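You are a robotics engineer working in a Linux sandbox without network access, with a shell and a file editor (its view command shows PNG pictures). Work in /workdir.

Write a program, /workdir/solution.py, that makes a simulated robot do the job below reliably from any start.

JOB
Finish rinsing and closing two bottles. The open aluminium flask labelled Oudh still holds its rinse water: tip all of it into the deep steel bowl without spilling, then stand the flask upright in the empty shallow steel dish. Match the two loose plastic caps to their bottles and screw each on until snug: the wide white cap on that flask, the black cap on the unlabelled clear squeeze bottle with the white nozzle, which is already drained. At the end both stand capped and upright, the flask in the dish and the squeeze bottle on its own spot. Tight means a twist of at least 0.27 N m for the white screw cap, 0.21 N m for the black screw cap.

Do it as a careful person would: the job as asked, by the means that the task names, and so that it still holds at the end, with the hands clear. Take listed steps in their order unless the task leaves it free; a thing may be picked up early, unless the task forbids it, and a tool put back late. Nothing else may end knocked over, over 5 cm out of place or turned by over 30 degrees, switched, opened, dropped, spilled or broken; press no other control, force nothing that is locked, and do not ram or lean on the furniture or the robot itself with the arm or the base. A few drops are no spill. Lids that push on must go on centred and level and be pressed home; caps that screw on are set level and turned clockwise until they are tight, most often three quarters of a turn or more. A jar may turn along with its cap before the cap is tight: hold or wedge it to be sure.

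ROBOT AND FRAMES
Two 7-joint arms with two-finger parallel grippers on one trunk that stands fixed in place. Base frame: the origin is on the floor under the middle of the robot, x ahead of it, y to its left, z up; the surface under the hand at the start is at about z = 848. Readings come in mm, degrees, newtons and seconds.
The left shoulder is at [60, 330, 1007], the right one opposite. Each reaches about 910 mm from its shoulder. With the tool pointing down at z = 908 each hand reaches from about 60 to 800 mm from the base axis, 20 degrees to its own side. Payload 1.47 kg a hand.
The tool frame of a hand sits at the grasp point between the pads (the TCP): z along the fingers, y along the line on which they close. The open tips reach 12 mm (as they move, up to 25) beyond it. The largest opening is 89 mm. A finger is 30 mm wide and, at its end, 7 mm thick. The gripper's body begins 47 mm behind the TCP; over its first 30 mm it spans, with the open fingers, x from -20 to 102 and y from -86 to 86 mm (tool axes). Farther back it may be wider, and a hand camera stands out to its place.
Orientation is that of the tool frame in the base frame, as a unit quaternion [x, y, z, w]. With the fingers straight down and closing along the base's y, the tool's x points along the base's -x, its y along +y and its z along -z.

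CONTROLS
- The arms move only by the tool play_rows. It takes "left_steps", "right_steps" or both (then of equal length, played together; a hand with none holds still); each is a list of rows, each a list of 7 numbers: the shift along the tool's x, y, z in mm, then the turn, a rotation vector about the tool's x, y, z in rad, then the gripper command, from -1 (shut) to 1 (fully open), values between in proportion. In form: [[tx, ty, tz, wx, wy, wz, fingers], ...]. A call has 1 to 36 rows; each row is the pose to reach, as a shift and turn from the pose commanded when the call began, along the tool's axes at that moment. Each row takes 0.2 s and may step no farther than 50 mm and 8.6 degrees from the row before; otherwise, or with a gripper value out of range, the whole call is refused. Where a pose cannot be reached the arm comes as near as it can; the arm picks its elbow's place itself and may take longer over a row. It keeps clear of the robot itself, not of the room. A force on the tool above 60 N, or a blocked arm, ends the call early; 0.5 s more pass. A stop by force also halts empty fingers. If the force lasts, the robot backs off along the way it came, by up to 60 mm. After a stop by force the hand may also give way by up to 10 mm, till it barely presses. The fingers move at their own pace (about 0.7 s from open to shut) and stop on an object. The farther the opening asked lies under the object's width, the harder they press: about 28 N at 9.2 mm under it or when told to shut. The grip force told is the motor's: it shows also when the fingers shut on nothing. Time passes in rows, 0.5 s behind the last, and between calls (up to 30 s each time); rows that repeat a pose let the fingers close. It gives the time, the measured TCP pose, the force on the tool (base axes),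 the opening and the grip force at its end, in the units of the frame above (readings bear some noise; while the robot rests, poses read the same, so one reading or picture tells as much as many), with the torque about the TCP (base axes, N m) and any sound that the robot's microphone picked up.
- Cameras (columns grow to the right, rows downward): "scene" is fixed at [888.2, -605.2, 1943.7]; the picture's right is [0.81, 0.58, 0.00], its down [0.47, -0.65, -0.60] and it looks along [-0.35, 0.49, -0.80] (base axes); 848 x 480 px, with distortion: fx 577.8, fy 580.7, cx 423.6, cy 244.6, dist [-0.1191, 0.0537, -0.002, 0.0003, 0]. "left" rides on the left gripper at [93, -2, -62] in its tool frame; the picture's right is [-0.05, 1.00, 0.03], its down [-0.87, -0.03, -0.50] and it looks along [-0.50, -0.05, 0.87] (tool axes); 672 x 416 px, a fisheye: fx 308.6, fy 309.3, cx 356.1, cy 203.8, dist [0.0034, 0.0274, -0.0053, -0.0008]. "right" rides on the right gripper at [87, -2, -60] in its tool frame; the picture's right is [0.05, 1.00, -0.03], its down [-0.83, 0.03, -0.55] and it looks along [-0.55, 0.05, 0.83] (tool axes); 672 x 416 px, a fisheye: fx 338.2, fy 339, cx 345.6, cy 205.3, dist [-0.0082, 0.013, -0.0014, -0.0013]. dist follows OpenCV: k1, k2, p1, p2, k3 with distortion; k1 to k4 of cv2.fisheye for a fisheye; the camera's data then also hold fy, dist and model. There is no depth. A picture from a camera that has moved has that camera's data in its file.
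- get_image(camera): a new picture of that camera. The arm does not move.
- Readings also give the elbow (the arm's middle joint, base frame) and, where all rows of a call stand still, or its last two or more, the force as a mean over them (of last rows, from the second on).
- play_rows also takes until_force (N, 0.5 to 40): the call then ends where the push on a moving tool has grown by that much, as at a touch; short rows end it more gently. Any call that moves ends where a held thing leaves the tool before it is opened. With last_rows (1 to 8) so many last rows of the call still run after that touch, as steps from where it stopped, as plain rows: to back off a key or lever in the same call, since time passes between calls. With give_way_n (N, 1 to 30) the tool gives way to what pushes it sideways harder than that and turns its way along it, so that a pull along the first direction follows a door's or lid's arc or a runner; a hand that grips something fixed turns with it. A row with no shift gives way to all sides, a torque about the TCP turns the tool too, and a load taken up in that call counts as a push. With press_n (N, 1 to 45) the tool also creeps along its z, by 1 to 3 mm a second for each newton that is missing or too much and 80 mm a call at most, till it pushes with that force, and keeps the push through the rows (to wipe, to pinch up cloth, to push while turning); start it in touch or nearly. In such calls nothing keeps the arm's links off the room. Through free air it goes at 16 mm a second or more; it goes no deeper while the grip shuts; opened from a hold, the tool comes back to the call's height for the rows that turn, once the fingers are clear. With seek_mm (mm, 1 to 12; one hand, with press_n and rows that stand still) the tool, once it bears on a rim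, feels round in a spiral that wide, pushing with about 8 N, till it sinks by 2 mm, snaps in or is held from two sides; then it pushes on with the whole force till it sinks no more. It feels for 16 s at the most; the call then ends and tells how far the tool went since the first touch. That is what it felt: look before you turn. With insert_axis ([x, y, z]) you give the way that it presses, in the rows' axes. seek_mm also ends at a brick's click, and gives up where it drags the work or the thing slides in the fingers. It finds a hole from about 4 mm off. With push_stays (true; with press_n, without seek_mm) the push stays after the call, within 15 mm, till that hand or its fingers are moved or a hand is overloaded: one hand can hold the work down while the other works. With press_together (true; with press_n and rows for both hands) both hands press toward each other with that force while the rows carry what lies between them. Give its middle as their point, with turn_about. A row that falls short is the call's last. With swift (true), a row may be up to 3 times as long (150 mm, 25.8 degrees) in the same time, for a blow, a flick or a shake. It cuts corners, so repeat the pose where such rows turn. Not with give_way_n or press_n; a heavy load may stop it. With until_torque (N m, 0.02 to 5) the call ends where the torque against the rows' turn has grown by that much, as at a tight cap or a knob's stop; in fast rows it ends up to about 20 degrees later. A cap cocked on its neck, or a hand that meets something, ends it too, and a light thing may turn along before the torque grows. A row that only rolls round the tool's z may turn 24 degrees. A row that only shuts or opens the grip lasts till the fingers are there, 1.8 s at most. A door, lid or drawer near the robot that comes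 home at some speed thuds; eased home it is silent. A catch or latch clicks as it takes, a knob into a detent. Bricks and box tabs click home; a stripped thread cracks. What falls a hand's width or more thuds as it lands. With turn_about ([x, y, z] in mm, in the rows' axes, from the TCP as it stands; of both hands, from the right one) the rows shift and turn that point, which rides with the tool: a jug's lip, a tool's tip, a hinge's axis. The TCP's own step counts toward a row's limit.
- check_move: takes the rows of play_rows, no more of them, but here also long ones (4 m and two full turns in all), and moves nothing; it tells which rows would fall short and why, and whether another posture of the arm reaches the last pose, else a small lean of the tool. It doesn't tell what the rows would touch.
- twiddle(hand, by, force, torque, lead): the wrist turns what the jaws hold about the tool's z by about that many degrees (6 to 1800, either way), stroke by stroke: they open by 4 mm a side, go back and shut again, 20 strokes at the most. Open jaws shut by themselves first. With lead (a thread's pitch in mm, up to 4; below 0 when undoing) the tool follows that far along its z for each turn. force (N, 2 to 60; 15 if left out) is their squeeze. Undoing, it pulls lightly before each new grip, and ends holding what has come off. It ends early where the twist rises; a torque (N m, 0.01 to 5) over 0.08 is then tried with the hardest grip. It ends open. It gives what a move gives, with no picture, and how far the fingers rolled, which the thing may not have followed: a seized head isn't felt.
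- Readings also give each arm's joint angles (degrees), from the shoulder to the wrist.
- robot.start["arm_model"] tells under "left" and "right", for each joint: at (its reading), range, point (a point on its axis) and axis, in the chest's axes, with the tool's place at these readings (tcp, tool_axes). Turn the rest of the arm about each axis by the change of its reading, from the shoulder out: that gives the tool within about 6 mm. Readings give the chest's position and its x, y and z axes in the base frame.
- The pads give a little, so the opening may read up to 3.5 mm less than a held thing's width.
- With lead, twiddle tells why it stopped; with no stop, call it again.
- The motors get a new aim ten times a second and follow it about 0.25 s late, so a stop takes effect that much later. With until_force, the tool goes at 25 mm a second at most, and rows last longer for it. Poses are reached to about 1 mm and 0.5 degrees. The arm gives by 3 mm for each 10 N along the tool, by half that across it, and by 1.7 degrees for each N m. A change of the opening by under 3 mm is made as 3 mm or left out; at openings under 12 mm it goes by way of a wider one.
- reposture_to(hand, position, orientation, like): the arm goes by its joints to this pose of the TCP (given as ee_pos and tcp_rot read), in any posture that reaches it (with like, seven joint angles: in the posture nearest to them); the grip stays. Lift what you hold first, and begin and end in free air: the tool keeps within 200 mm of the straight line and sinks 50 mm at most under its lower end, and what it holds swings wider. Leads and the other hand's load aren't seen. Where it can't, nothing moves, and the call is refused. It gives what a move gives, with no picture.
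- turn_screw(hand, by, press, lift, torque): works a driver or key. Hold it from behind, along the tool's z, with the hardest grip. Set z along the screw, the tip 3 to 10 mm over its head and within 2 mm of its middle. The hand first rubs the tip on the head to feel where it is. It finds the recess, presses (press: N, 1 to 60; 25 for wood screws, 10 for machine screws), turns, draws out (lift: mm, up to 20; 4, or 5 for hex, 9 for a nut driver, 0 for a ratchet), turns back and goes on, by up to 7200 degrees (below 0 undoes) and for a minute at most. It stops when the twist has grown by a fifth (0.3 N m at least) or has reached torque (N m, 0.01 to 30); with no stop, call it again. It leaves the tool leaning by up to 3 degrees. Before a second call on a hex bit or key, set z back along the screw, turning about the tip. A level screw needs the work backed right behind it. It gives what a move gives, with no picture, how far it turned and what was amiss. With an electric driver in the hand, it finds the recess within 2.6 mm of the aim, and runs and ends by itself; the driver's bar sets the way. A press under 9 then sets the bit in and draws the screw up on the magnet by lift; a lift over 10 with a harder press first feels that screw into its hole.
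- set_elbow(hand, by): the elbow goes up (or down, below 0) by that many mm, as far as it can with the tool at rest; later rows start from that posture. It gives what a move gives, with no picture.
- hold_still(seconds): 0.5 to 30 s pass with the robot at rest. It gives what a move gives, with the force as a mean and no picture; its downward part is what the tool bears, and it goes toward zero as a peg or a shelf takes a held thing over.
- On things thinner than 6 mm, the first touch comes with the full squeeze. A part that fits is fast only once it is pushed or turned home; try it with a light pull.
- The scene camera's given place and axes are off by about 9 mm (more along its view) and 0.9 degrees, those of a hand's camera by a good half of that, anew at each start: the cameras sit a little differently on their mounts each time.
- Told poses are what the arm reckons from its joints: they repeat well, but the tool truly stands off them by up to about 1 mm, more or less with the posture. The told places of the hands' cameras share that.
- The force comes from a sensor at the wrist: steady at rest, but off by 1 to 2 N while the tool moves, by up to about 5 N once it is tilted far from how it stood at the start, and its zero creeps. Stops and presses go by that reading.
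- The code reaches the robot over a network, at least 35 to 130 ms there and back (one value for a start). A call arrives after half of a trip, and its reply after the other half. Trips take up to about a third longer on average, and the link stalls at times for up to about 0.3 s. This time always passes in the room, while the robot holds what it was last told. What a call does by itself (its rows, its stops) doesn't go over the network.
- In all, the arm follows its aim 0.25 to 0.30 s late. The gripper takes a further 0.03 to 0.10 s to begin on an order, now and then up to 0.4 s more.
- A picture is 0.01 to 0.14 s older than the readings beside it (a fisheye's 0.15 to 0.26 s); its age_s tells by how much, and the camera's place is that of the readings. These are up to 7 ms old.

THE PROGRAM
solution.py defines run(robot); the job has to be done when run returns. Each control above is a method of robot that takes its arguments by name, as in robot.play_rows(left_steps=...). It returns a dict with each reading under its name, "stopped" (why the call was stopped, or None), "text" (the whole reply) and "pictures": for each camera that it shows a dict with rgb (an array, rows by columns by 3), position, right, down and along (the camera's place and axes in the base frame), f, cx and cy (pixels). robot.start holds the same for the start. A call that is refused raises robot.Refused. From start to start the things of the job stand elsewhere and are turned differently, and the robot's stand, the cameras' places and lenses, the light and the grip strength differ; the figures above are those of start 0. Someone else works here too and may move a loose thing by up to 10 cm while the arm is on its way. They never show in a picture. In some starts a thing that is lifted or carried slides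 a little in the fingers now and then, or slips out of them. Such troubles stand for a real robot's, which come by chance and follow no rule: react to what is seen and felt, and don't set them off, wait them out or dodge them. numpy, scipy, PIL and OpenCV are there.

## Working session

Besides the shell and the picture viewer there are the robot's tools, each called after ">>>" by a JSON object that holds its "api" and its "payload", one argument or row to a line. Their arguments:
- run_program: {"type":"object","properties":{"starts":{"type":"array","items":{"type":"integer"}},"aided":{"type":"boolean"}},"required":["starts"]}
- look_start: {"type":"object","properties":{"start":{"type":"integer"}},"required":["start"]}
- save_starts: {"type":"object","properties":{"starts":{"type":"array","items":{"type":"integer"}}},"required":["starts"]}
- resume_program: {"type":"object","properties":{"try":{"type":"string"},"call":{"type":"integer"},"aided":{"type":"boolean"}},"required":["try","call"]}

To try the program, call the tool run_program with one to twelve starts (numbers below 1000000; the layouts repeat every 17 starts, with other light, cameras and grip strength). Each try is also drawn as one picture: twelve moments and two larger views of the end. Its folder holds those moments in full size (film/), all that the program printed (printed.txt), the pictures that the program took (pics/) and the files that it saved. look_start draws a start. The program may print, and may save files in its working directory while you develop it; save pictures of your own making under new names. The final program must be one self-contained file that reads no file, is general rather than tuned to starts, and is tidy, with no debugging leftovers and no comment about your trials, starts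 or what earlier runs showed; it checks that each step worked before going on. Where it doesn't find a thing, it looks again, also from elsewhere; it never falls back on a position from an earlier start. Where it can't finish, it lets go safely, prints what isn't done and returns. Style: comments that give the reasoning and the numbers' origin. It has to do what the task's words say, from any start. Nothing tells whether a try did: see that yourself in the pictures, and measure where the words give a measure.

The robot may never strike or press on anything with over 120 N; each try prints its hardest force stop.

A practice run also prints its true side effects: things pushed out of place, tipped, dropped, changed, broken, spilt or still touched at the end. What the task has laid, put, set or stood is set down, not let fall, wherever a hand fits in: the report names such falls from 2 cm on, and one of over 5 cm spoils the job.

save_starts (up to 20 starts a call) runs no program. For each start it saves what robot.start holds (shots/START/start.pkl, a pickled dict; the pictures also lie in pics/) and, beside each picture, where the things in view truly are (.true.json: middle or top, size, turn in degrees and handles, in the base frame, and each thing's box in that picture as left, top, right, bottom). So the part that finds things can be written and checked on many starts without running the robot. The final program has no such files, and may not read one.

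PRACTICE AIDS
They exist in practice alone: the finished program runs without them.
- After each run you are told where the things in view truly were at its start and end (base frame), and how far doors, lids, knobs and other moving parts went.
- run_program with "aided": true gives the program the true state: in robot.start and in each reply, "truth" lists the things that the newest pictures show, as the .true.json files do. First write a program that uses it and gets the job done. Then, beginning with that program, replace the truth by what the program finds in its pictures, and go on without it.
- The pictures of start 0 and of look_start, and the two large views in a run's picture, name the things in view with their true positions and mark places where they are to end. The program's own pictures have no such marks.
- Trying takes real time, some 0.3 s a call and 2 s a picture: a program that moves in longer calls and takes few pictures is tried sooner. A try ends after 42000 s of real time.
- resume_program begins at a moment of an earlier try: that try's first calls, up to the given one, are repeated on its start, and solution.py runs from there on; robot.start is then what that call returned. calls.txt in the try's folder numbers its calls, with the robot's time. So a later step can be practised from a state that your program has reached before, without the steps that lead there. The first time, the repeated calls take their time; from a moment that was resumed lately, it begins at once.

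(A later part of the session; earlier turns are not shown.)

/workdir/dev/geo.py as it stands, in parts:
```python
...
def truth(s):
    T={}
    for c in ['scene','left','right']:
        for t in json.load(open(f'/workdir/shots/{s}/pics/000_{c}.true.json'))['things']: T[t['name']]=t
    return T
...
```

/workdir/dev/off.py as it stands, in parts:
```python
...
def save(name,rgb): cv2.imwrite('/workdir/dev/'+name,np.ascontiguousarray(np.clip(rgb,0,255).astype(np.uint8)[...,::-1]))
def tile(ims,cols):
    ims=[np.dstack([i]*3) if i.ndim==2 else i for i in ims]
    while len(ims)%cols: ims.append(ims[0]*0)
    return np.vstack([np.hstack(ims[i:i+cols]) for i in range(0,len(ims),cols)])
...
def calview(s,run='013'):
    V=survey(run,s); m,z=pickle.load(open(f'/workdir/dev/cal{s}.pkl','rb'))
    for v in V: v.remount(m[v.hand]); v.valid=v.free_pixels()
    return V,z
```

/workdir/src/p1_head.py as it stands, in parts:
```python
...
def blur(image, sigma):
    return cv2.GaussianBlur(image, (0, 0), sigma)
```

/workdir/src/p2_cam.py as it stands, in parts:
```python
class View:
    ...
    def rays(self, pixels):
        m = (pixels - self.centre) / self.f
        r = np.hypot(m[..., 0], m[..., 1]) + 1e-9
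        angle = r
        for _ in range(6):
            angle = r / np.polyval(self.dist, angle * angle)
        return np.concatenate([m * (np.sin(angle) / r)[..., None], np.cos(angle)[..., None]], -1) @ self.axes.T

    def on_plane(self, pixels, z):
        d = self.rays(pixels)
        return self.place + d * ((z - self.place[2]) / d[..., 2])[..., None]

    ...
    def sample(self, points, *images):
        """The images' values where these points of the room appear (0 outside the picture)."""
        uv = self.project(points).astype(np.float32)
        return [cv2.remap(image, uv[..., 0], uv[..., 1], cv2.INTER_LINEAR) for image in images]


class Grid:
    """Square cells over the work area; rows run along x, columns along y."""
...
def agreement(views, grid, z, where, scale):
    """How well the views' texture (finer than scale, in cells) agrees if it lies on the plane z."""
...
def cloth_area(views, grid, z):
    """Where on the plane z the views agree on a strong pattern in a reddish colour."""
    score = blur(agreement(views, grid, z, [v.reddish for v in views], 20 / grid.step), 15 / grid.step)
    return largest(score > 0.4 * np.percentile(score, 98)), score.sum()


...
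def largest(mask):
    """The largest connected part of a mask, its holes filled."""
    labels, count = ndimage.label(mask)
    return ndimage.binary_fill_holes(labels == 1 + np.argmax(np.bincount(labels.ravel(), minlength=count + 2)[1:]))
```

View /workdir/dev/m.png

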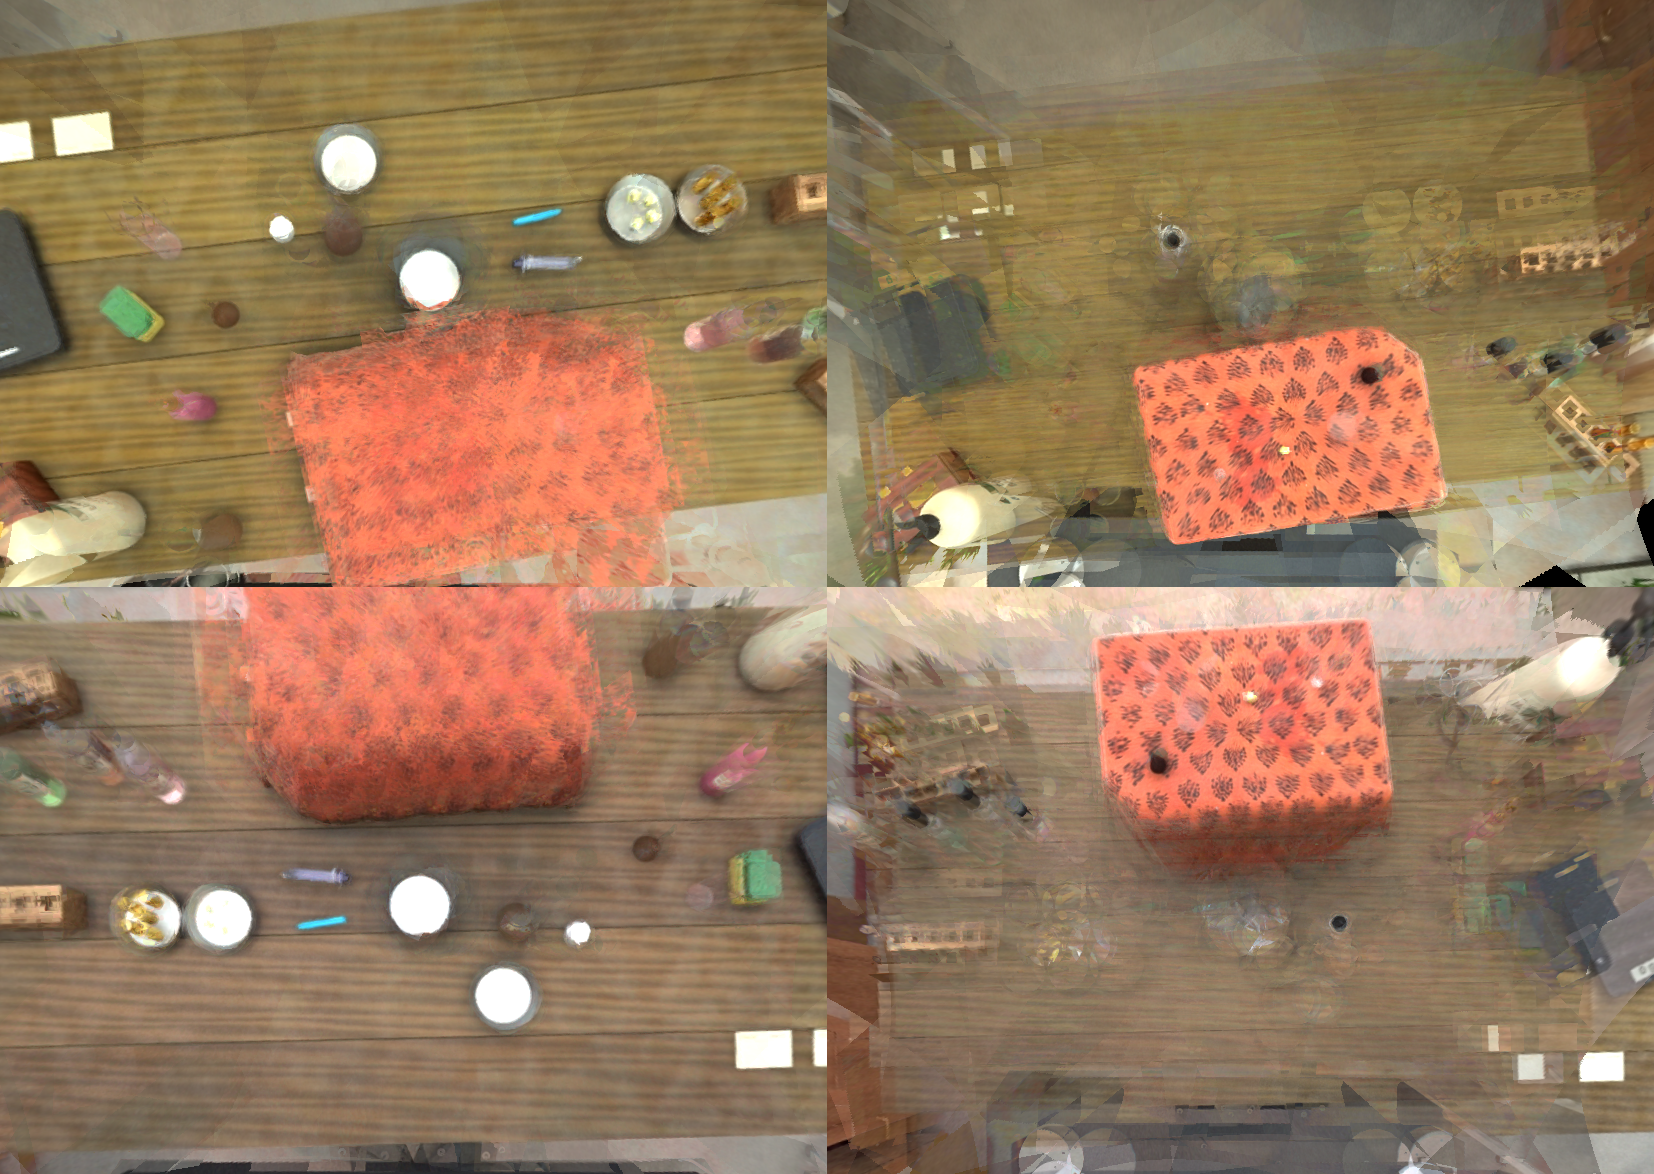

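```bash
cd /workdir; cat > src/p3_room.py <<'E'

def table_height(views, cloth_z):
    """The plane under the block on which the views agree about the wood's grain, and where they do."""
    grid = Grid(3, (300, -400), (900, 400))
    bare = [v.valid - v.reddish for v in views]
    heights = cloth_z - np.arange(90, 170, 3.0)
    scores = np.array([agreement(views, grid, z, bare, 4).sum() for z in heights])
    top = np.argsort(scores)[-4:]
    a, b, _ = np.polyfit(heights[top] - heights[0], scores[top], 2)
    z = heights[0] - b / (2 * a)
    score = blur(agreement(views, grid, z, bare, 4), 4)
    return z, grid.at(z)[score > np.percentile(score, 60)]


def hull_of(mask):
    filled = np.zeros(mask.shape, np.uint8)
    cv2.fillConvexPoly(filled, cv2.convexHull(cv2.findNonZero(mask.astype(np.uint8))), 1)
    return filled > 0


def median_at(view, points, image):
    values, seen = view.sample(points[None, ::4], image, view.valid)
    return np.median(values[seen > 0.99], axis=0) if (seen > 0.99).sum() > 30 else None


class Room:
    """The table, the cloth-covered block on it and a height map of all that stands about."""

    def __init__(self, views, cloth_z):
        self.cloth_z = cloth_z
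        self.table_z, self.wood_samples = table_height(views, cloth_z)
        self.grid = grid = Grid(4)
        core = ndimage.binary_erosion(cloth_area(views, grid, cloth_z)[0], iterations=6)
        self.cloth_samples = grid.at(cloth_z)[core]
        for view in views:
            self.segment(view)
        self.block = hull_of(largest(self.share(views, "cloth", cloth_z - 3) > 0.8))
        self.table = hull_of(largest(self.share(views, "wood", self.table_z) > 0.6))
        self.ground = np.where(self.block, cloth_z, self.table_z)
        self.heights = self.carve(views)

    def share(self, views, kind, z):
        """Share of the views that show this kind of surface at each cell of the plane z."""
        pairs = [v.sample(self.grid.at(z), getattr(v, kind), v.valid) for v in views]
        return sum(a * b for a, b in pairs) / np.maximum(sum(b for _, b in pairs), 2)

    def cell(self, image, xy):
        """A map's values at these places."""
        ij = np.clip(np.rint((xy[..., :2] - self.grid.low) / self.grid.step).astype(int), 0, np.array(image.shape) - 1)
        return image[ij[..., 0], ij[..., 1]]

    def segment(self, view):
        """Sort a view's pixels into wood, cloth and things, by the colours that both have in that very picture."""
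        level = np.log(blur(view.rgb, 1.2) + 8)
        tint = level[..., :2] - level[..., 1:]
        wood_tint = median_at(view, self.wood_samples, tint)
        cloth_tint = median_at(view, self.cloth_samples, tint)
        if wood_tint is None:
            wood_tint = cloth_tint - (0.35, 0) if cloth_tint is not None else np.median(tint[view.valid > 0], axis=0)
        limit = wood_tint[0] + 0.2 if cloth_tint is None else (wood_tint[0] + cloth_tint[0]) / 2
        cloth = tint[..., 0] > limit
        wood = (np.linalg.norm(tint - wood_tint, axis=2) < 0.1) & (view.valid > 0)

        def relative(channel, mask):
            weight = mask.astype(np.float32)
            return channel - blur(channel * weight, 22) / (blur(weight, 22) + 1e-6)

        # Steel mirrors the wood's colour, but darker; clear plastic is paler than the cloth's ground.
        wood &= np.abs(relative(level[..., 1], wood)) < 0.25
        wood &= np.abs(relative(level[..., 1], wood)) < 0.17
        ground = cloth & (relative(level[..., 0], cloth) > 0)
        pale = (relative(level[..., 2], ground) > 0.12) & (relative(tint[..., 0], ground) < -0.1)
        things = (~wood & ~cloth | cloth & pale).astype(np.uint8)
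        things = cv2.morphologyEx(things, cv2.MORPH_OPEN, np.ones((3, 3), np.uint8))
        view.things = cv2.morphologyEx(things, cv2.MORPH_CLOSE, np.ones((9, 9), np.uint8)).astype(np.float32)
        view.wood, view.cloth = wood.astype(np.float32), cloth.astype(np.float32)

    def carve(self, views):
        """A cell is filled up to where most views see wood or cloth past it."""
        backed = []
        for view in views:
            pixels = np.dstack(np.indices(view.grey.shape)[::-1]).astype(float)
            downward = view.rays(pixels)[..., 2] < -0.05
            behind = (self.cell(self.table, view.on_plane(pixels, self.table_z))
                      | self.cell(self.block, view.on_plane(pixels, self.cloth_z)))
            hidden = self.cell(self.block, view.on_plane(pixels, self.cloth_z))
            backed.append((view.valid * (behind & downward), view.valid * (behind & downward & ~hidden)))
        heights = self.ground.copy()
        standing = self.table | self.block
        for rise in np.arange(4, 220, 8):
            points = self.grid.at(self.ground + rise)
            votes = seen = 0
            for view, masks in zip(views, backed):
                thing, above, below = view.sample(points, view.things, *masks)
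                weight = np.where(points[..., 2] > self.cloth_z, above, below)
                votes, seen = votes + thing * weight, seen + weight
            standing = ndimage.binary_dilation(standing) & (votes >= 0.7 * seen)
            heights[standing] = points[standing, 2] + 4
        return heights

E
cat > dev/t.py <<'E'
exec(open('/workdir/dev/off.py').read())
ims=[]; im2=[]
for s in [0,2,4,11]:
    V,z=calview(s); t=time.process_time(); T=geo.truth(s)
    R=Room(V,z); print(s,R.table_z,time.process_time()-t)
    H=R.heights-R.ground; c=cv2.applyColorMap(np.clip(H*1.6,0,255).astype(np.uint8),cv2.COLORMAP_JET)[...,::-1].astype(float)
    c[H==0]=0; c[(H==0)&R.table]=60; c[(H==0)&R.block]=120
    ims.append(cv2.resize(c[::-1,::-1],None,fx=2.5,fy=2.5,interpolation=0))
    for v in (V[3],V[6],V[11]): im2.append(cv2.resize(v.rgb*(.45+.9*v.things[...,None]*[1,1,1])+v.things[...,None]*[0,0,60],None,fx=.8,fy=.8,interpolation=cv2.INTER_AREA))
save('m.png',tile(ims,2)); save('m2.png',tile(im2,3))
E
python dev/t.py
```

```text
0 718.4402486695146 6.05733389
2 715.2575155956395 5.6269421930000005
4 710.5396272780546 5.896270113
11 723.5727552785212 5.664947206000001
```

View /workdir/dev/m.png

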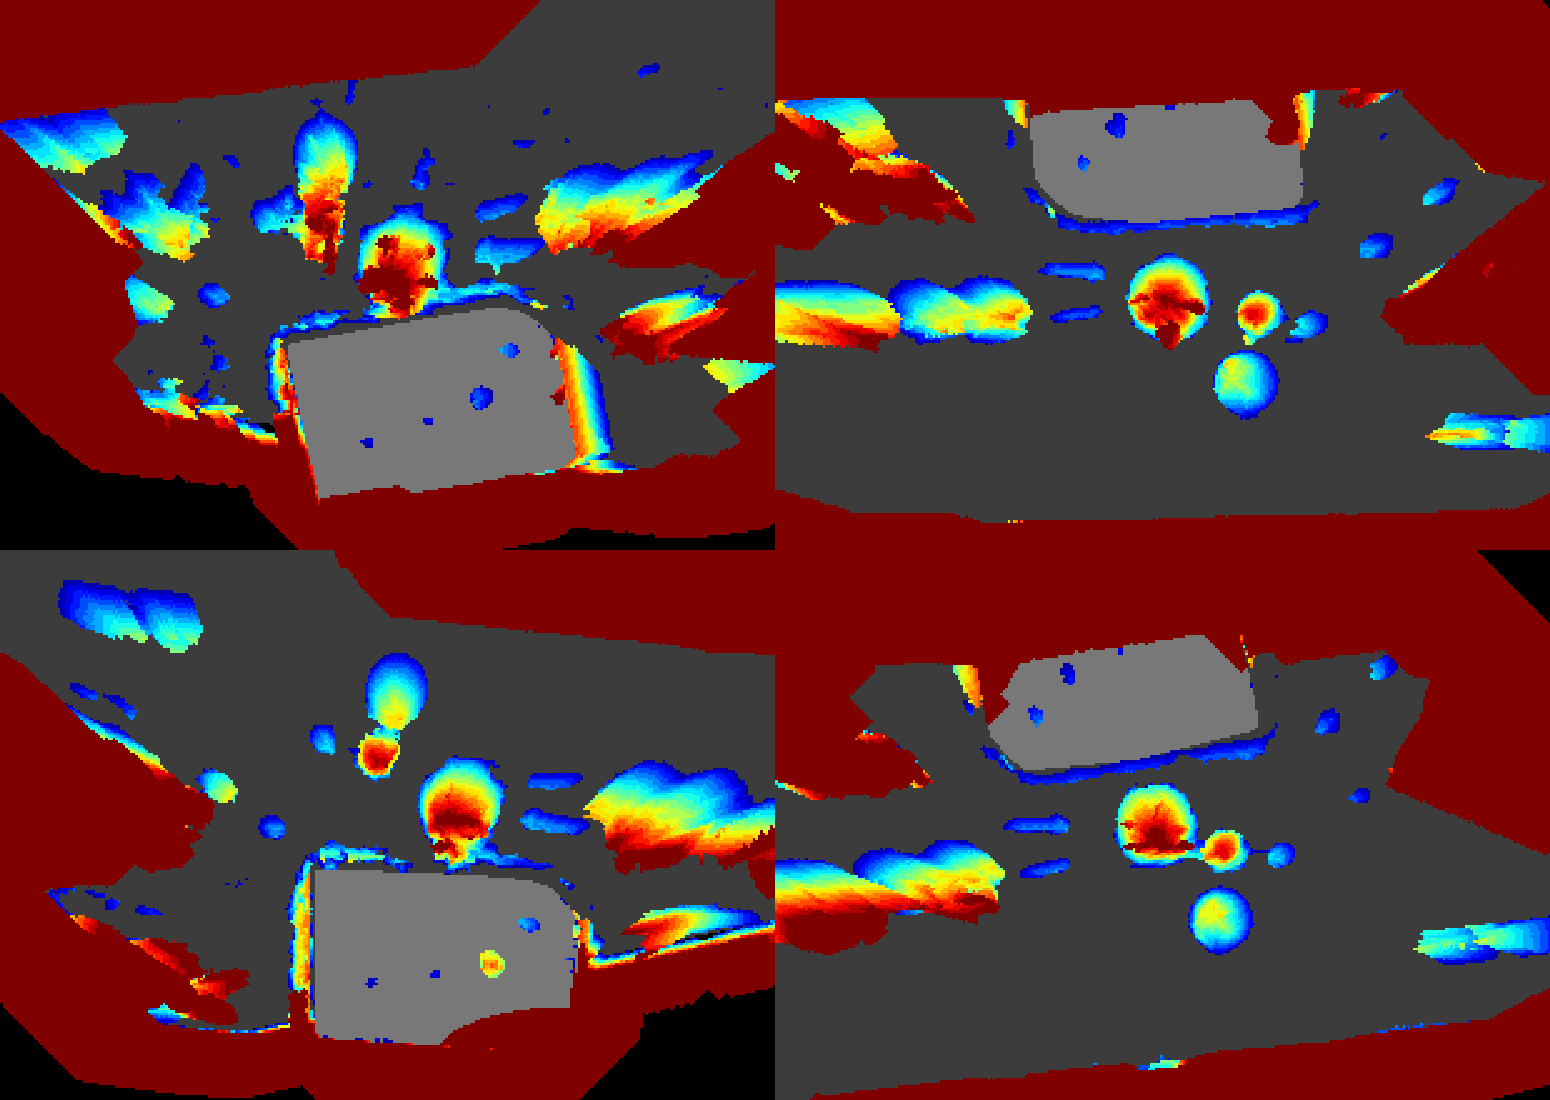

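View /workdir/dev/m2.png

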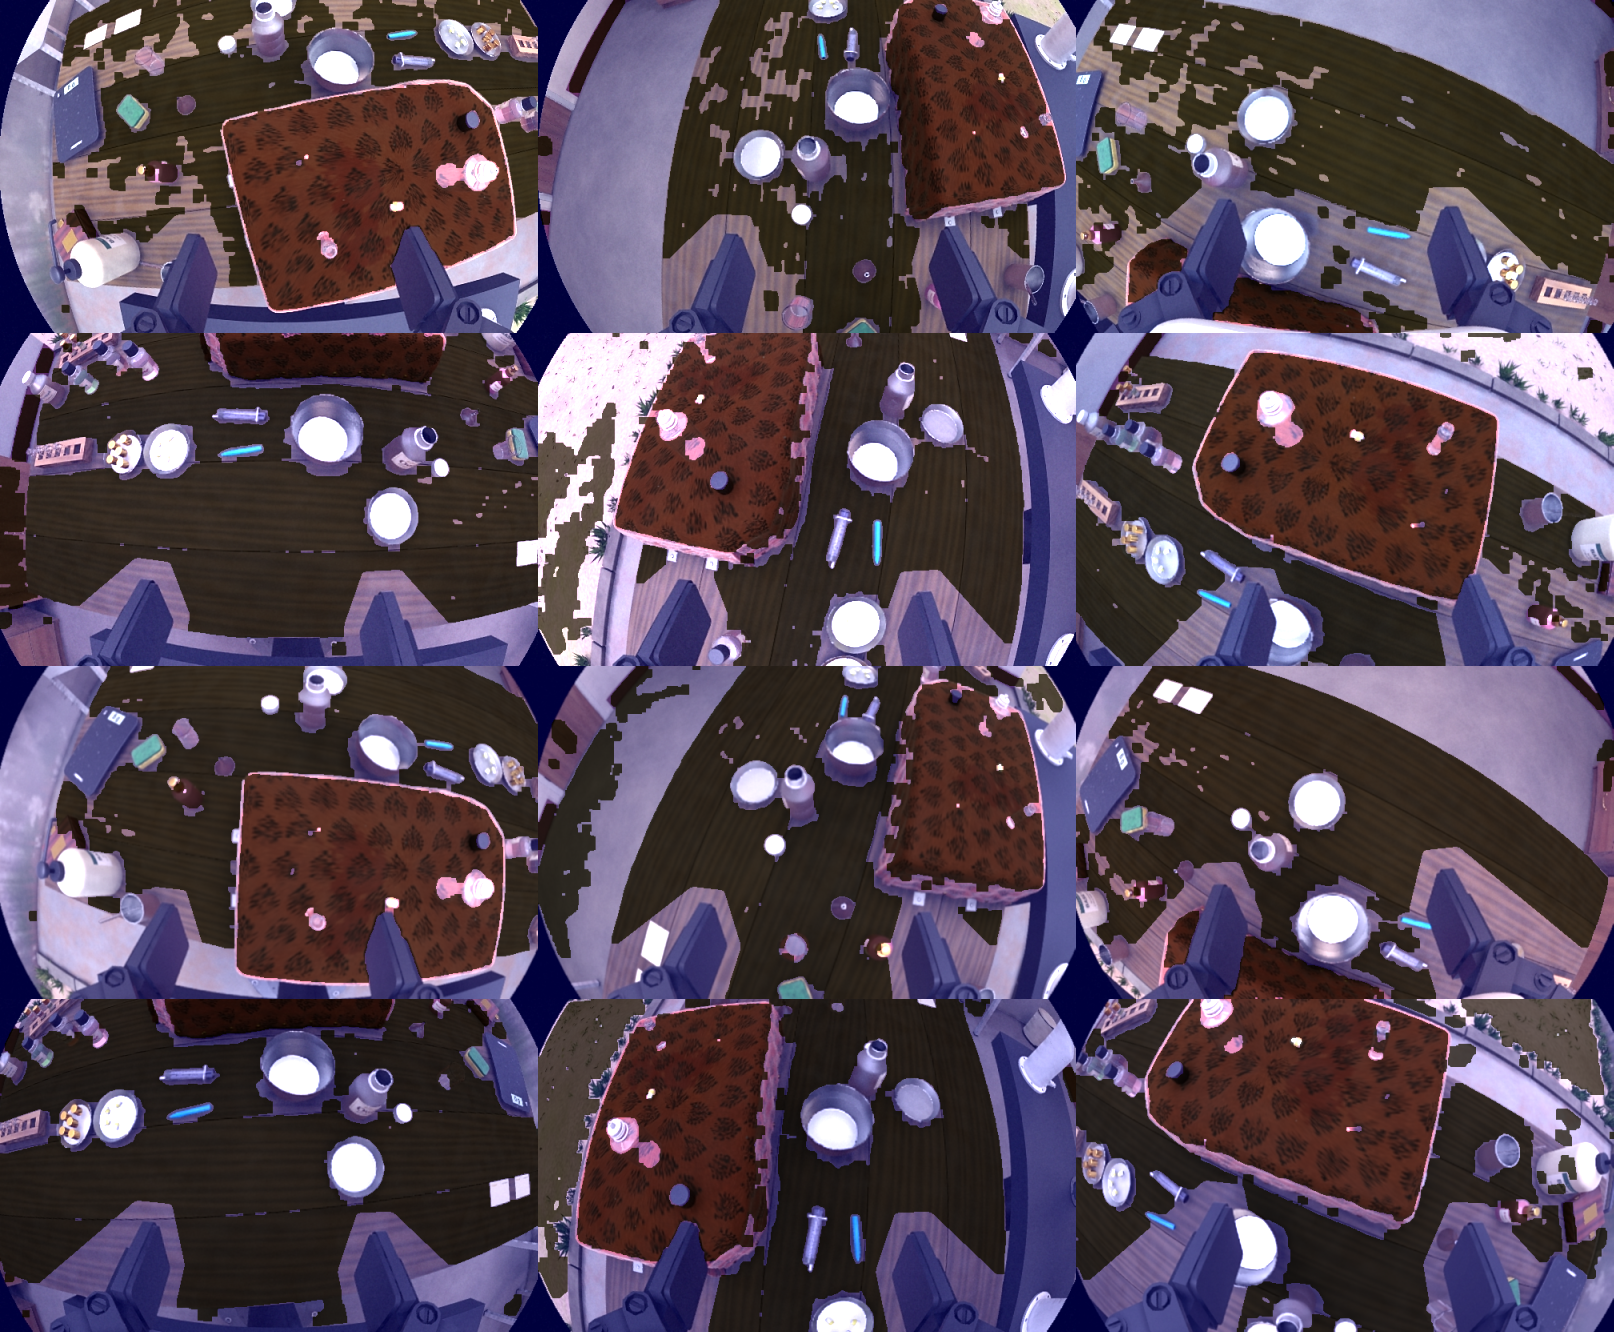

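```bash
cd /workdir; cat > dev/t.py <<'E'
exec(open('/workdir/dev/off.py').read())
ims=[]; im2=[]
for s in [0,2,4,11]:
    V,z=calview(s); t=time.process_time(); T=geo.truth(s); zt=z-130
    g=Grid(2.5,(200,-520),(980,560)); hs=np.arange(0,250,5.)
    D=[]
    for v in V:
        L=np.log(v.rgb+10); d=blur(L,.8)-blur(L,4); d/=np.sqrt(blur((d*d).sum(2),4))[...,None]+.05
        D.append(np.dstack([d*v.valid[...,None],v.valid]).astype(np.float32))
    vol=[]
    for h in hs:
        tot=0;sq=0;n=0
        for v,d in zip(V,D):
            a,=v.sample(g.at(zt+h),d); tot=tot+a[...,:3]; sq=sq+(a[...,:3]**2).sum(2); n=n+a[...,3]
        vol.append(blur(((tot**2).sum(2)-sq)/np.maximum(n*(n-1),20),1.6))
    vol=np.array(vol); np.save(f'dev/vol{s}.npy',vol); print(time.process_time()-t)
    best=vol.max(0); H=hs[vol.argmax(0)]
    c=cv2.applyColorMap(np.clip(H*1.0,0,255).astype(np.uint8),cv2.COLORMAP_JET)[...,::-1]*np.clip((best[...,None]-.03)/.15,0,1)
    ims.append(cv2.resize(c[::-1,::-1],None,fx=2,fy=2,interpolation=0))
save('m.png',tile(ims,2))
E
python dev/t.py
```

```text
8.609285714
7.577660722000001
7.761332069000002
7.513903247999998
```

View /workdir/dev/m.png

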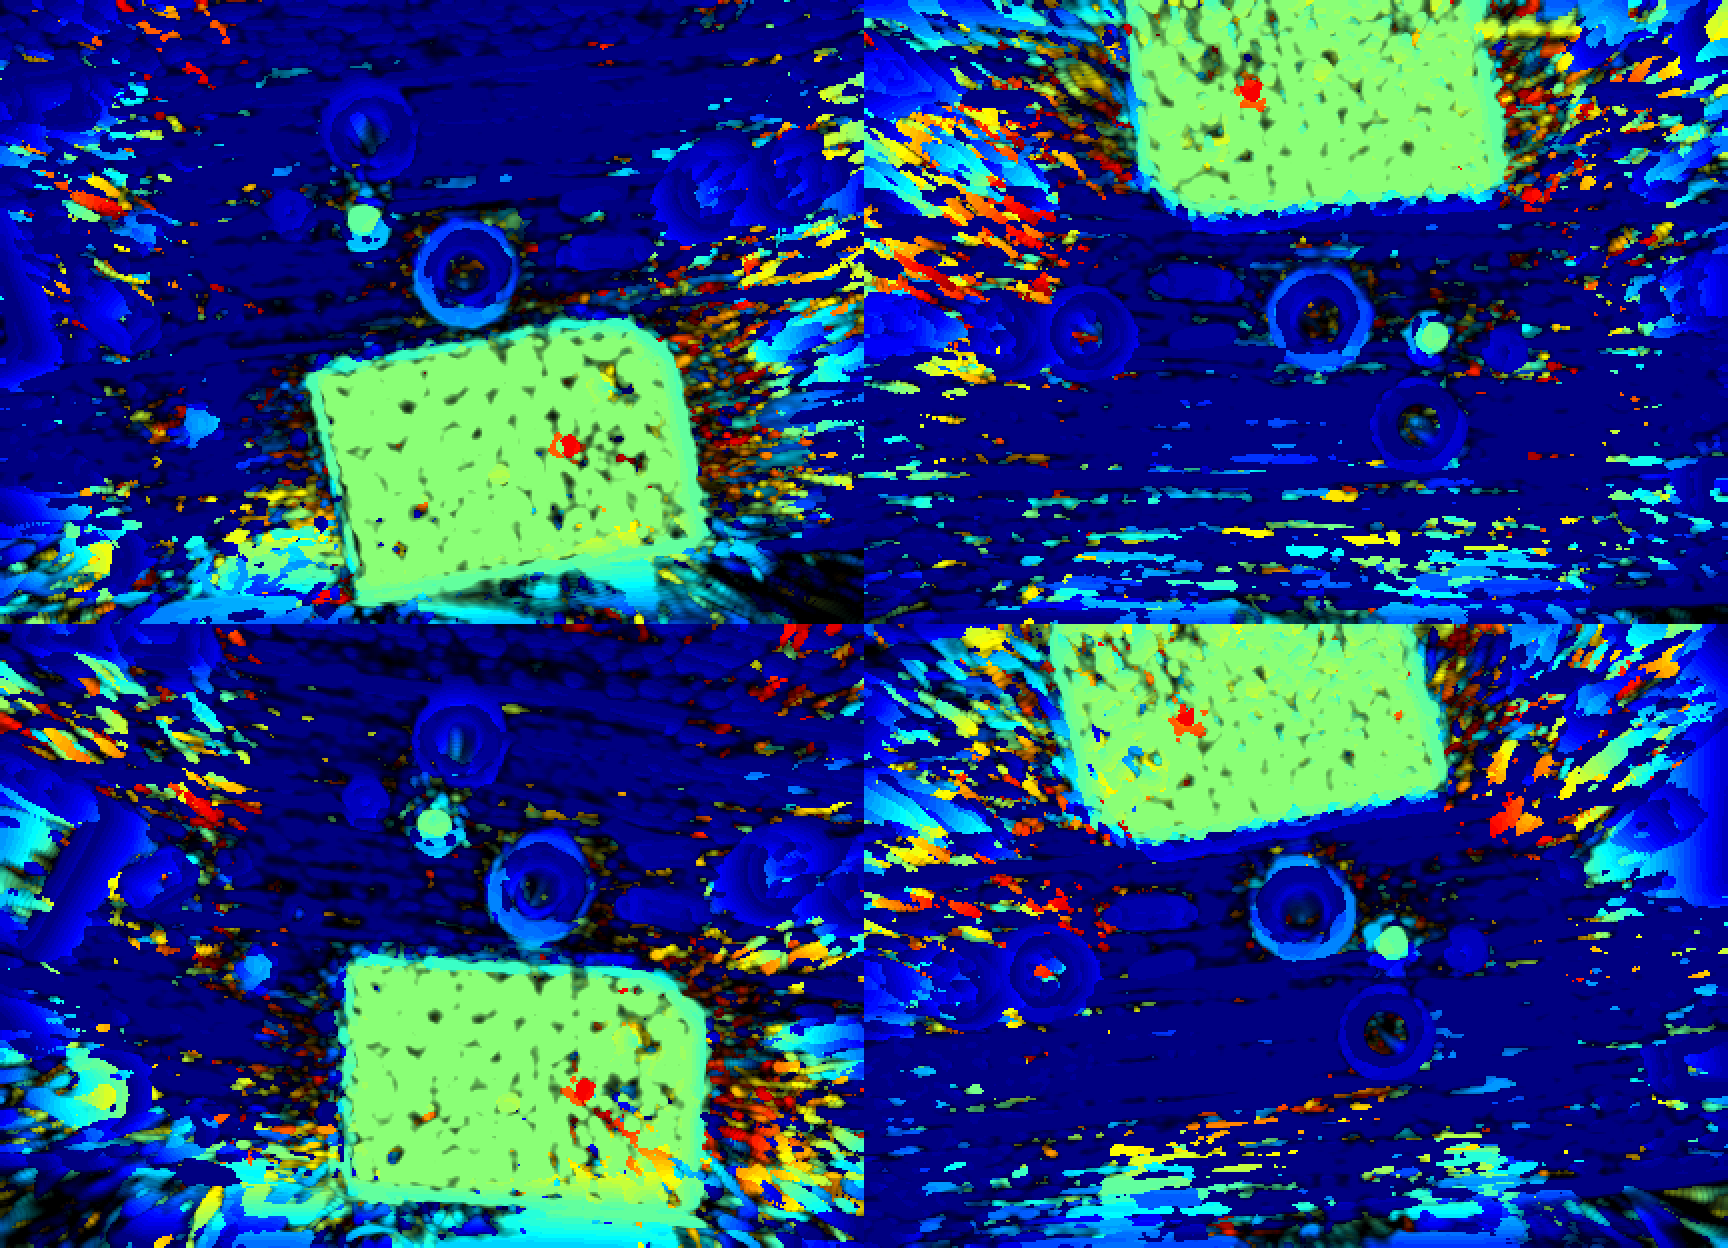

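```bash
cd /workdir; cat > dev/t.py <<'E'
exec(open('/workdir/dev/off.py').read())
import warnings; warnings.simplefilter('ignore')
ims=[]; im2=[]
for s in [0,2,4,11]:
    V,z=calview(s); T=geo.truth(s); Room.carve=lambda s,v:None; R=Room(V,z); t=time.process_time()
    g=Grid(2); ground=R.cell(R.ground,g.xy); pts=g.at(ground)
    near=ndimage.binary_dilation(R.block,iterations=4); inner=ndimage.binary_erosion(R.block,iterations=2)
    def hit(v,px):
        top=v.on_plane(px,R.cloth_z); low=v.on_plane(px,R.table_z); on=R.cell(inner,top)
        side=np.any([R.cell(near,top+(low-top)*f) for f in (0,.33,.66,1)],0)
        return np.where(on[...,None],top,low),(on|(~side&R.cell(R.table,low)))&(v.rays(px)[...,2]<-.2)&(v.valid>0)
    px=np.dstack(np.indices(V[0].grey.shape)[::-1]).astype(float)
    Hs=[hit(v,px) for v in V]; Ls=[np.log(blur(v.rgb,1)+10) for v in V]
    gains=[np.median(L[ok&(v.wood>0)],axis=0)*np.ones_like(L) for L,v,(p,ok) in zip(Ls,V,Hs)]
    for it in range(2):
        st=[]
        for v,L,G,(p,ok) in zip(V,Ls,gains,Hs):
            a,m=v.sample(pts,L-G,ok.astype(np.float32)); st.append(np.where(m[...,None]>.99,a,np.nan))
        st=np.sort(np.stack(st),0); n=np.isfinite(st).sum(0); clean=np.nan_to_num((np.take_along_axis(st,(np.maximum(n-1,0)//2)[None],0)[0]+np.take_along_axis(st,np.minimum(n//2,len(V)-1)[None],0)[0])/2)
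        k=np.ones((3,3),np.uint8); lo=cv2.erode(clean,k); hi=cv2.dilate(clean,k); cnt=n[...,0].astype(np.float32)
        for i,(v,L,(p,ok)) in enumerate(zip(V,Ls,Hs)):
            ij=((p[...,:2]-g.low)/g.step).astype(np.float32); f=lambda im:cv2.remap(im,ij[...,1],ij[...,0],1)
            d=L-f(clean); ok=ok&(f(cnt)>=3)
            w=(ok*np.exp(-((d-gains[i])**2).sum(2)/.05)).astype(np.float32)[...,None]*np.ones(3,np.float32)
            gains[i]=gains[i]+blur((d-gains[i])*w,25)/(blur(w,25)+.01)
            e=L-gains[i]; v.odd=np.linalg.norm(np.maximum(np.maximum(e-f(hi),f(lo)-e),0),axis=2).astype(np.float32); v.ok=ok.astype(np.float32)
    t1=time.process_time()-t
    H=np.zeros(R.ground.shape); vol=[]
    for rise in np.arange(8,220,6):
        P=R.grid.at(R.ground+rise); a=0;n=0
        for v in V:
            o,m=v.sample(P,np.clip(cv2.dilate(v.odd,np.ones((5,5)))/.08,0,1),v.ok); a=a+o*m; n=n+m
        occ=(a>.75*n)&(n>=3.5); H[occ]=rise; vol.append(a/np.maximum(n,3.5))
    print(t1,time.process_time()-t)
    c=cv2.applyColorMap(np.clip(H*1.6,0,255).astype(np.uint8),cv2.COLORMAP_JET)[...,::-1].astype(float)
    c[H==0]=0; c[(H==0)&R.table]=60; c[(H==0)&R.block]=120
    ims.append(cv2.resize(c[::-1,::-1],None,fx=2.5,fy=2.5,interpolation=0))
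    for v in (V[3],V[6],V[11]): im2.append(cv2.resize(np.clip(v.odd/.12,0,1)[...,None]*255*v.ok[...,None]+(1-v.ok[...,None])*[0,0,90],None,fx=.7,fy=.7,interpolation=cv2.INTER_AREA))
save('m.png',tile(ims,2)); save('m2.png',tile(im2,3))
E
python dev/t.py
```

```text
4.458108235 6.074406593
4.165191016 5.883411874999998
4.413343055000002 6.299839579
4.427759523999999 6.140350707999996
```

View /workdir/dev/m.png

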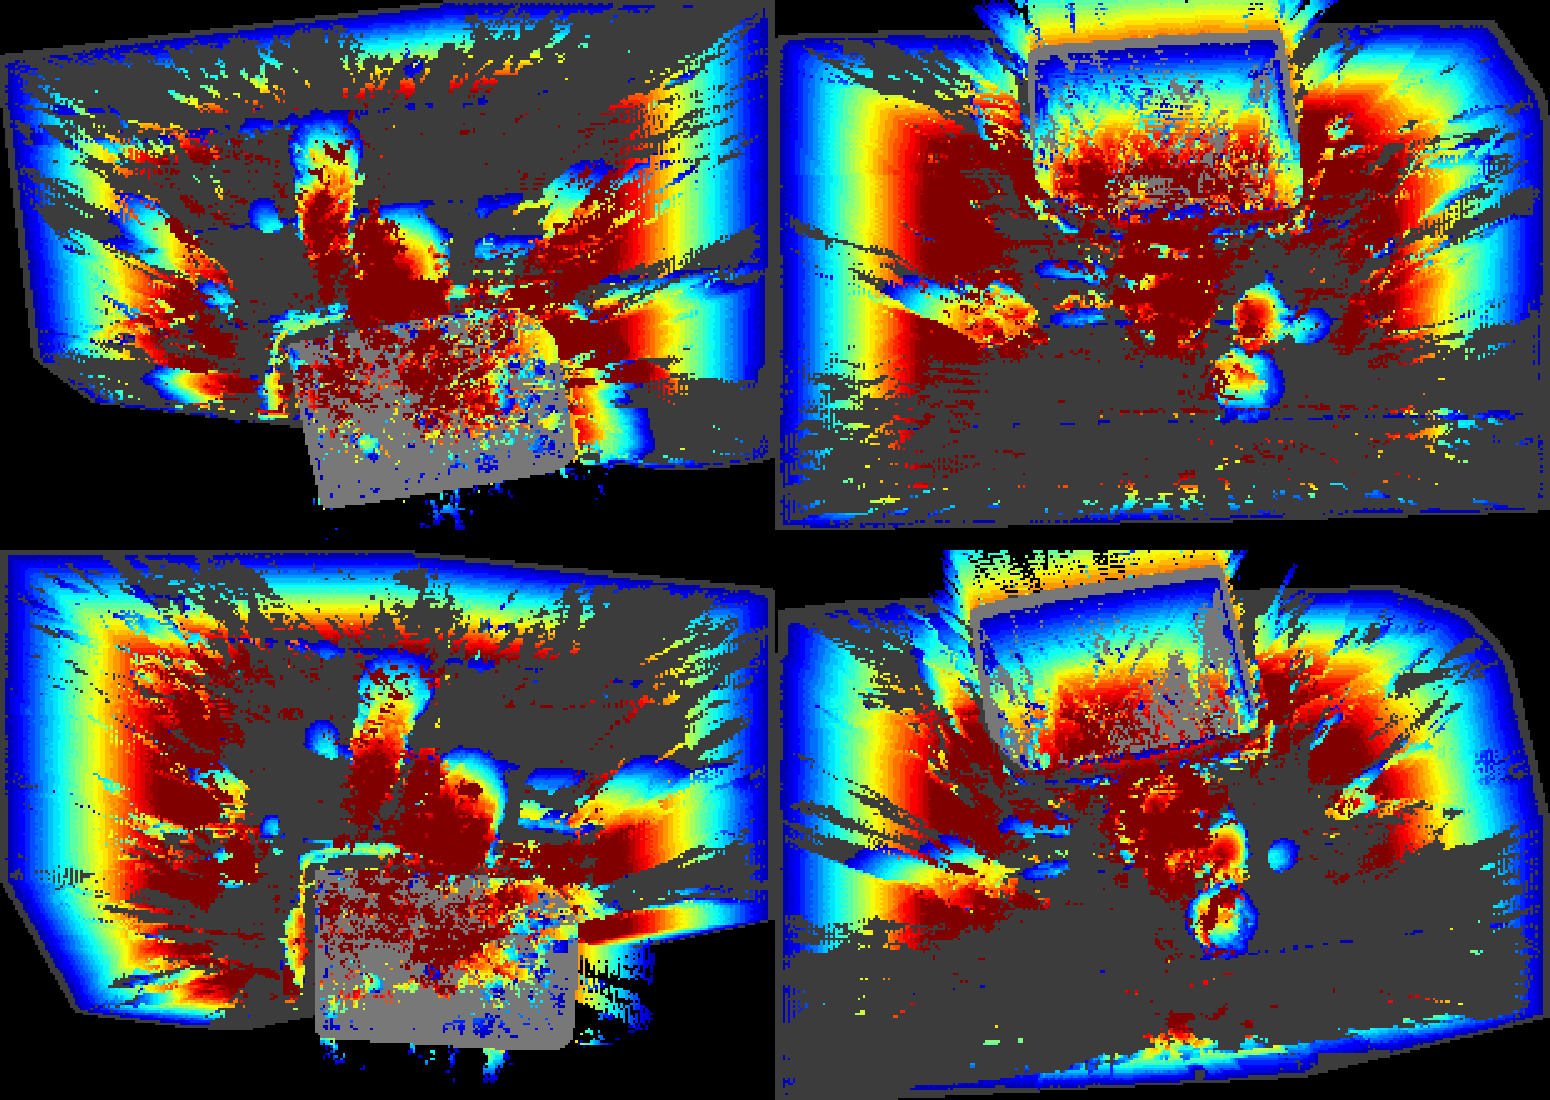

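View /workdir/dev/m2.png

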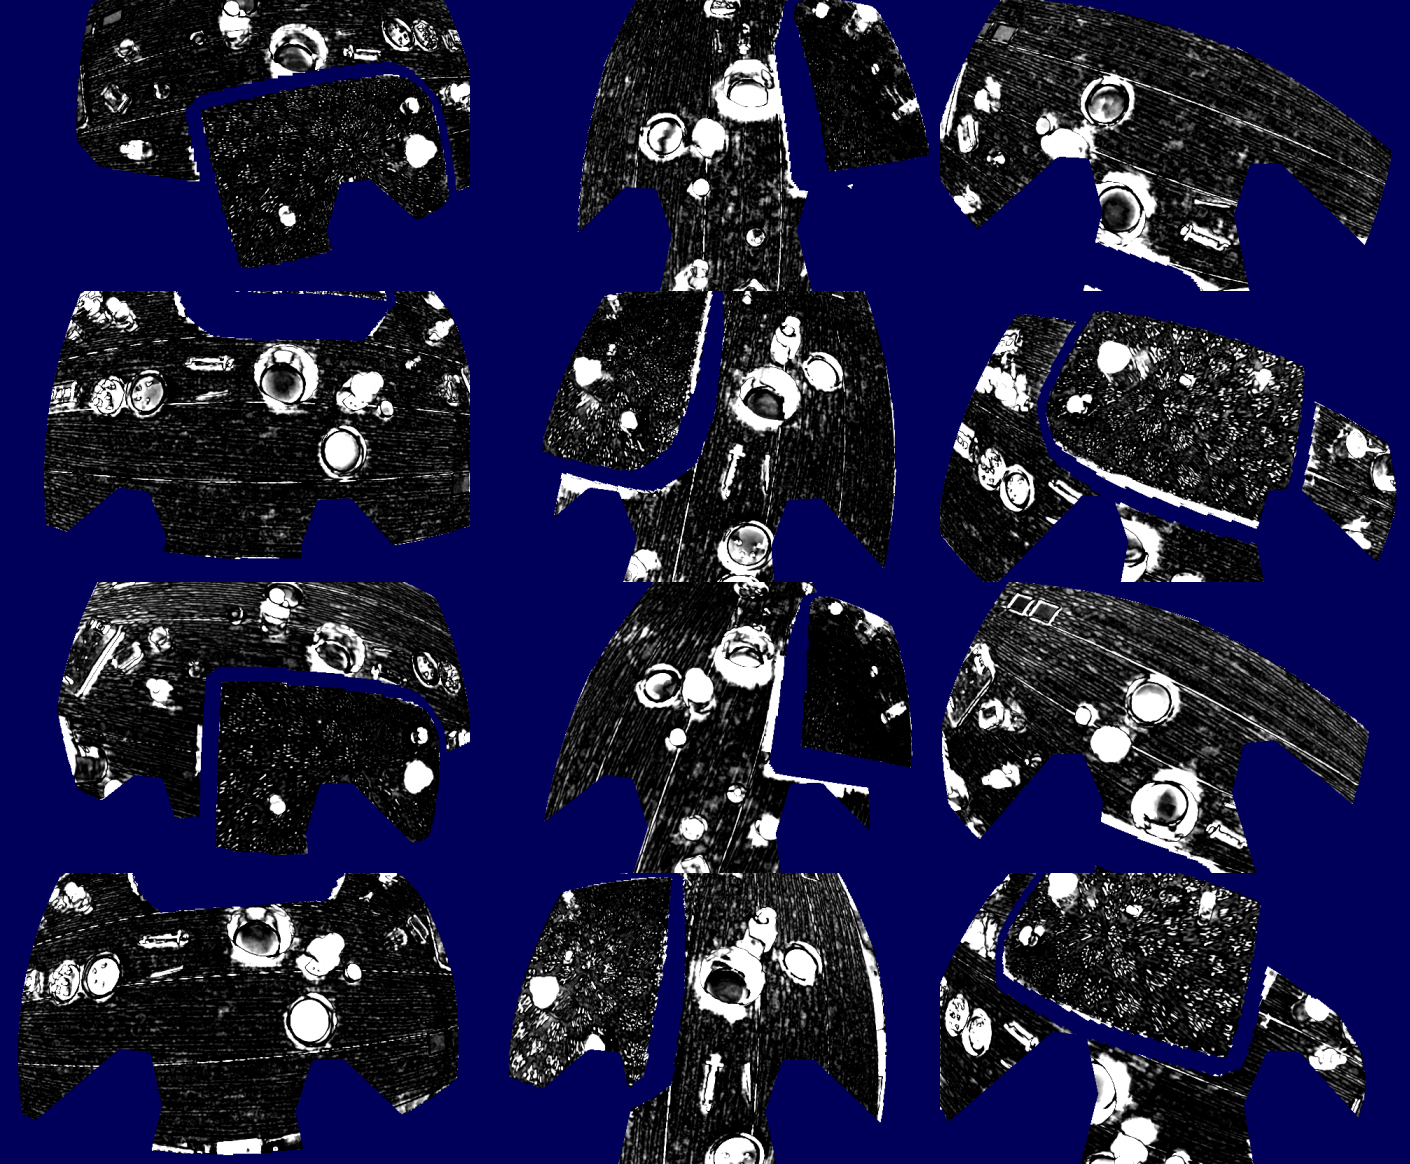

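```bash
cd /workdir; python - <<'E'
s=open('src/p3_room.py').read()
a=s.index('        cloth = tint[..., 0] > limit')
s=s[:a]+'''        cloth = (tint[..., 0] > limit) & (tint[..., 1] > (wood_tint if cloth_tint is None else cloth_tint)[1] - 0.3)
        wood = (np.linalg.norm(tint - wood_tint, axis=2) < 0.16) & (view.valid > 0) & ~cloth

        def relative(channel, mask):
            weight = mask.astype(np.float32)
            return channel - blur(channel * weight, 22) / (blur(weight, 22) + 1e-6)

        # Steel mirrors the wood's colour, but darker; clear plastic is paler than what it stands on.
        wood &= np.abs(relative(level[..., 1], wood)) < 0.25
        shift = np.hypot(relative(tint[..., 0], wood), relative(tint[..., 1], wood))
        wood &= (np.abs(relative(level[..., 1], wood)) < 0.17) & (shift < 0.08)
        ground = cloth & (relative(level[..., 0], cloth) > 0)
        pale = (relative(level[..., 2], ground) > 0.08) & (relative(tint[..., 0], ground) < -0.07)
        things = (~wood & ~cloth | cloth & pale).astype(np.uint8)
        things = cv2.morphologyEx(things, cv2.MORPH_OPEN, np.ones((3, 3), np.uint8))
        view.things = cv2.morphologyEx(things, cv2.MORPH_CLOSE, np.ones((9, 9), np.uint8)).astype(np.float32)
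        view.wood, view.cloth = wood.astype(np.float32), cloth.astype(np.float32)

    def carve(self, views):
        """Height of the things over the ground: over each footprint, the top at which most views show a thing."""
        backed = []
        for view in views:
            pixels = np.dstack(np.indices(view.grey.shape)[::-1]).astype(float)
            # Only the table and the cloth are known backgrounds, and the block hides what is low behind it.
            on_block = self.cell(self.block, view.on_plane(pixels, self.cloth_z))
            on_table = self.cell(self.table, view.on_plane(pixels, self.table_z)) & ~on_block
            usable = view.valid * (view.rays(pixels)[..., 2] < -0.05)
            backed.append((usable * (on_table | on_block), usable * on_table))
        border = ndimage.binary_dilation(self.block, iterations=8) & ~ndimage.binary_erosion(self.block, iterations=4)
        rises = np.zeros(self.block.shape)
        footprints = None
        for rise in np.arange(4, 220, 6):
            points = self.grid.at(self.ground + rise)
            votes = seen = 0
            for view, masks in zip(views, backed):
                thing, above, below = view.sample(points, view.things, *masks)
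                weight = np.where(points[..., 2] > self.cloth_z, above, below)
                votes, seen = votes + thing * weight, seen + weight
            filled = (votes > 0.7 * seen) & (seen > 1.5)
            if footprints is None:
                footprints = ndimage.binary_opening(filled & ~border & (self.table | self.block), np.ones((2, 2)))
            rises[filled & footprints & (rise < rises + 60)] = rise + 3
        return rises

'''
s=s.replace('self.heights = self.carve(views)','self.rises = self.carve(views)')
open('src/p3_room.py','w').write(s)
E
cat > dev/t.py <<'E'
exec(open('/workdir/dev/off.py').read())
ims=[]; im2=[]
for s in [0,1,2,3,4,7,11,13]:
    V,z=calview(s); t=time.process_time(); T=geo.truth(s)
    R=Room(V,z); print(s,R.table_z,time.process_time()-t)
    H=R.rises; c=cv2.applyColorMap(np.clip(H*1.6,0,255).astype(np.uint8),cv2.COLORMAP_JET)[...,::-1].astype(float)
    c[H==0]=0; c[(H==0)&R.table]=60; c[(H==0)&R.block]=120
    c=cv2.resize(c[::-1,::-1],None,fx=2,fy=2,interpolation=0)
    L,n=ndimage.label(H>0)
    for k in range(1,n+1):
        i,j=np.argwhere(L==k).mean(0); cv2.putText(c,'%d'%H[L==k].max(),(int((H.shape[1]-j)*2)+5,int((H.shape[0]-i)*2)-5),0,.4,(255,255,255))
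    ims.append(c)
save('m.png',tile(ims,3))
E
python dev/t.py
```

```text
0 718.4402486695146 6.018871126
1 707.9079573321463 6.586565001
2 715.2575155956395 6.478833593999999
3 724.3688226298207 6.181877518999997
4 710.5396272780546 5.862582375999999
7 719.9397964379383 5.786977532999998
11 723.5727552785212 6.3495888260000015
13 705.6754863255036 6.459922024000001
```

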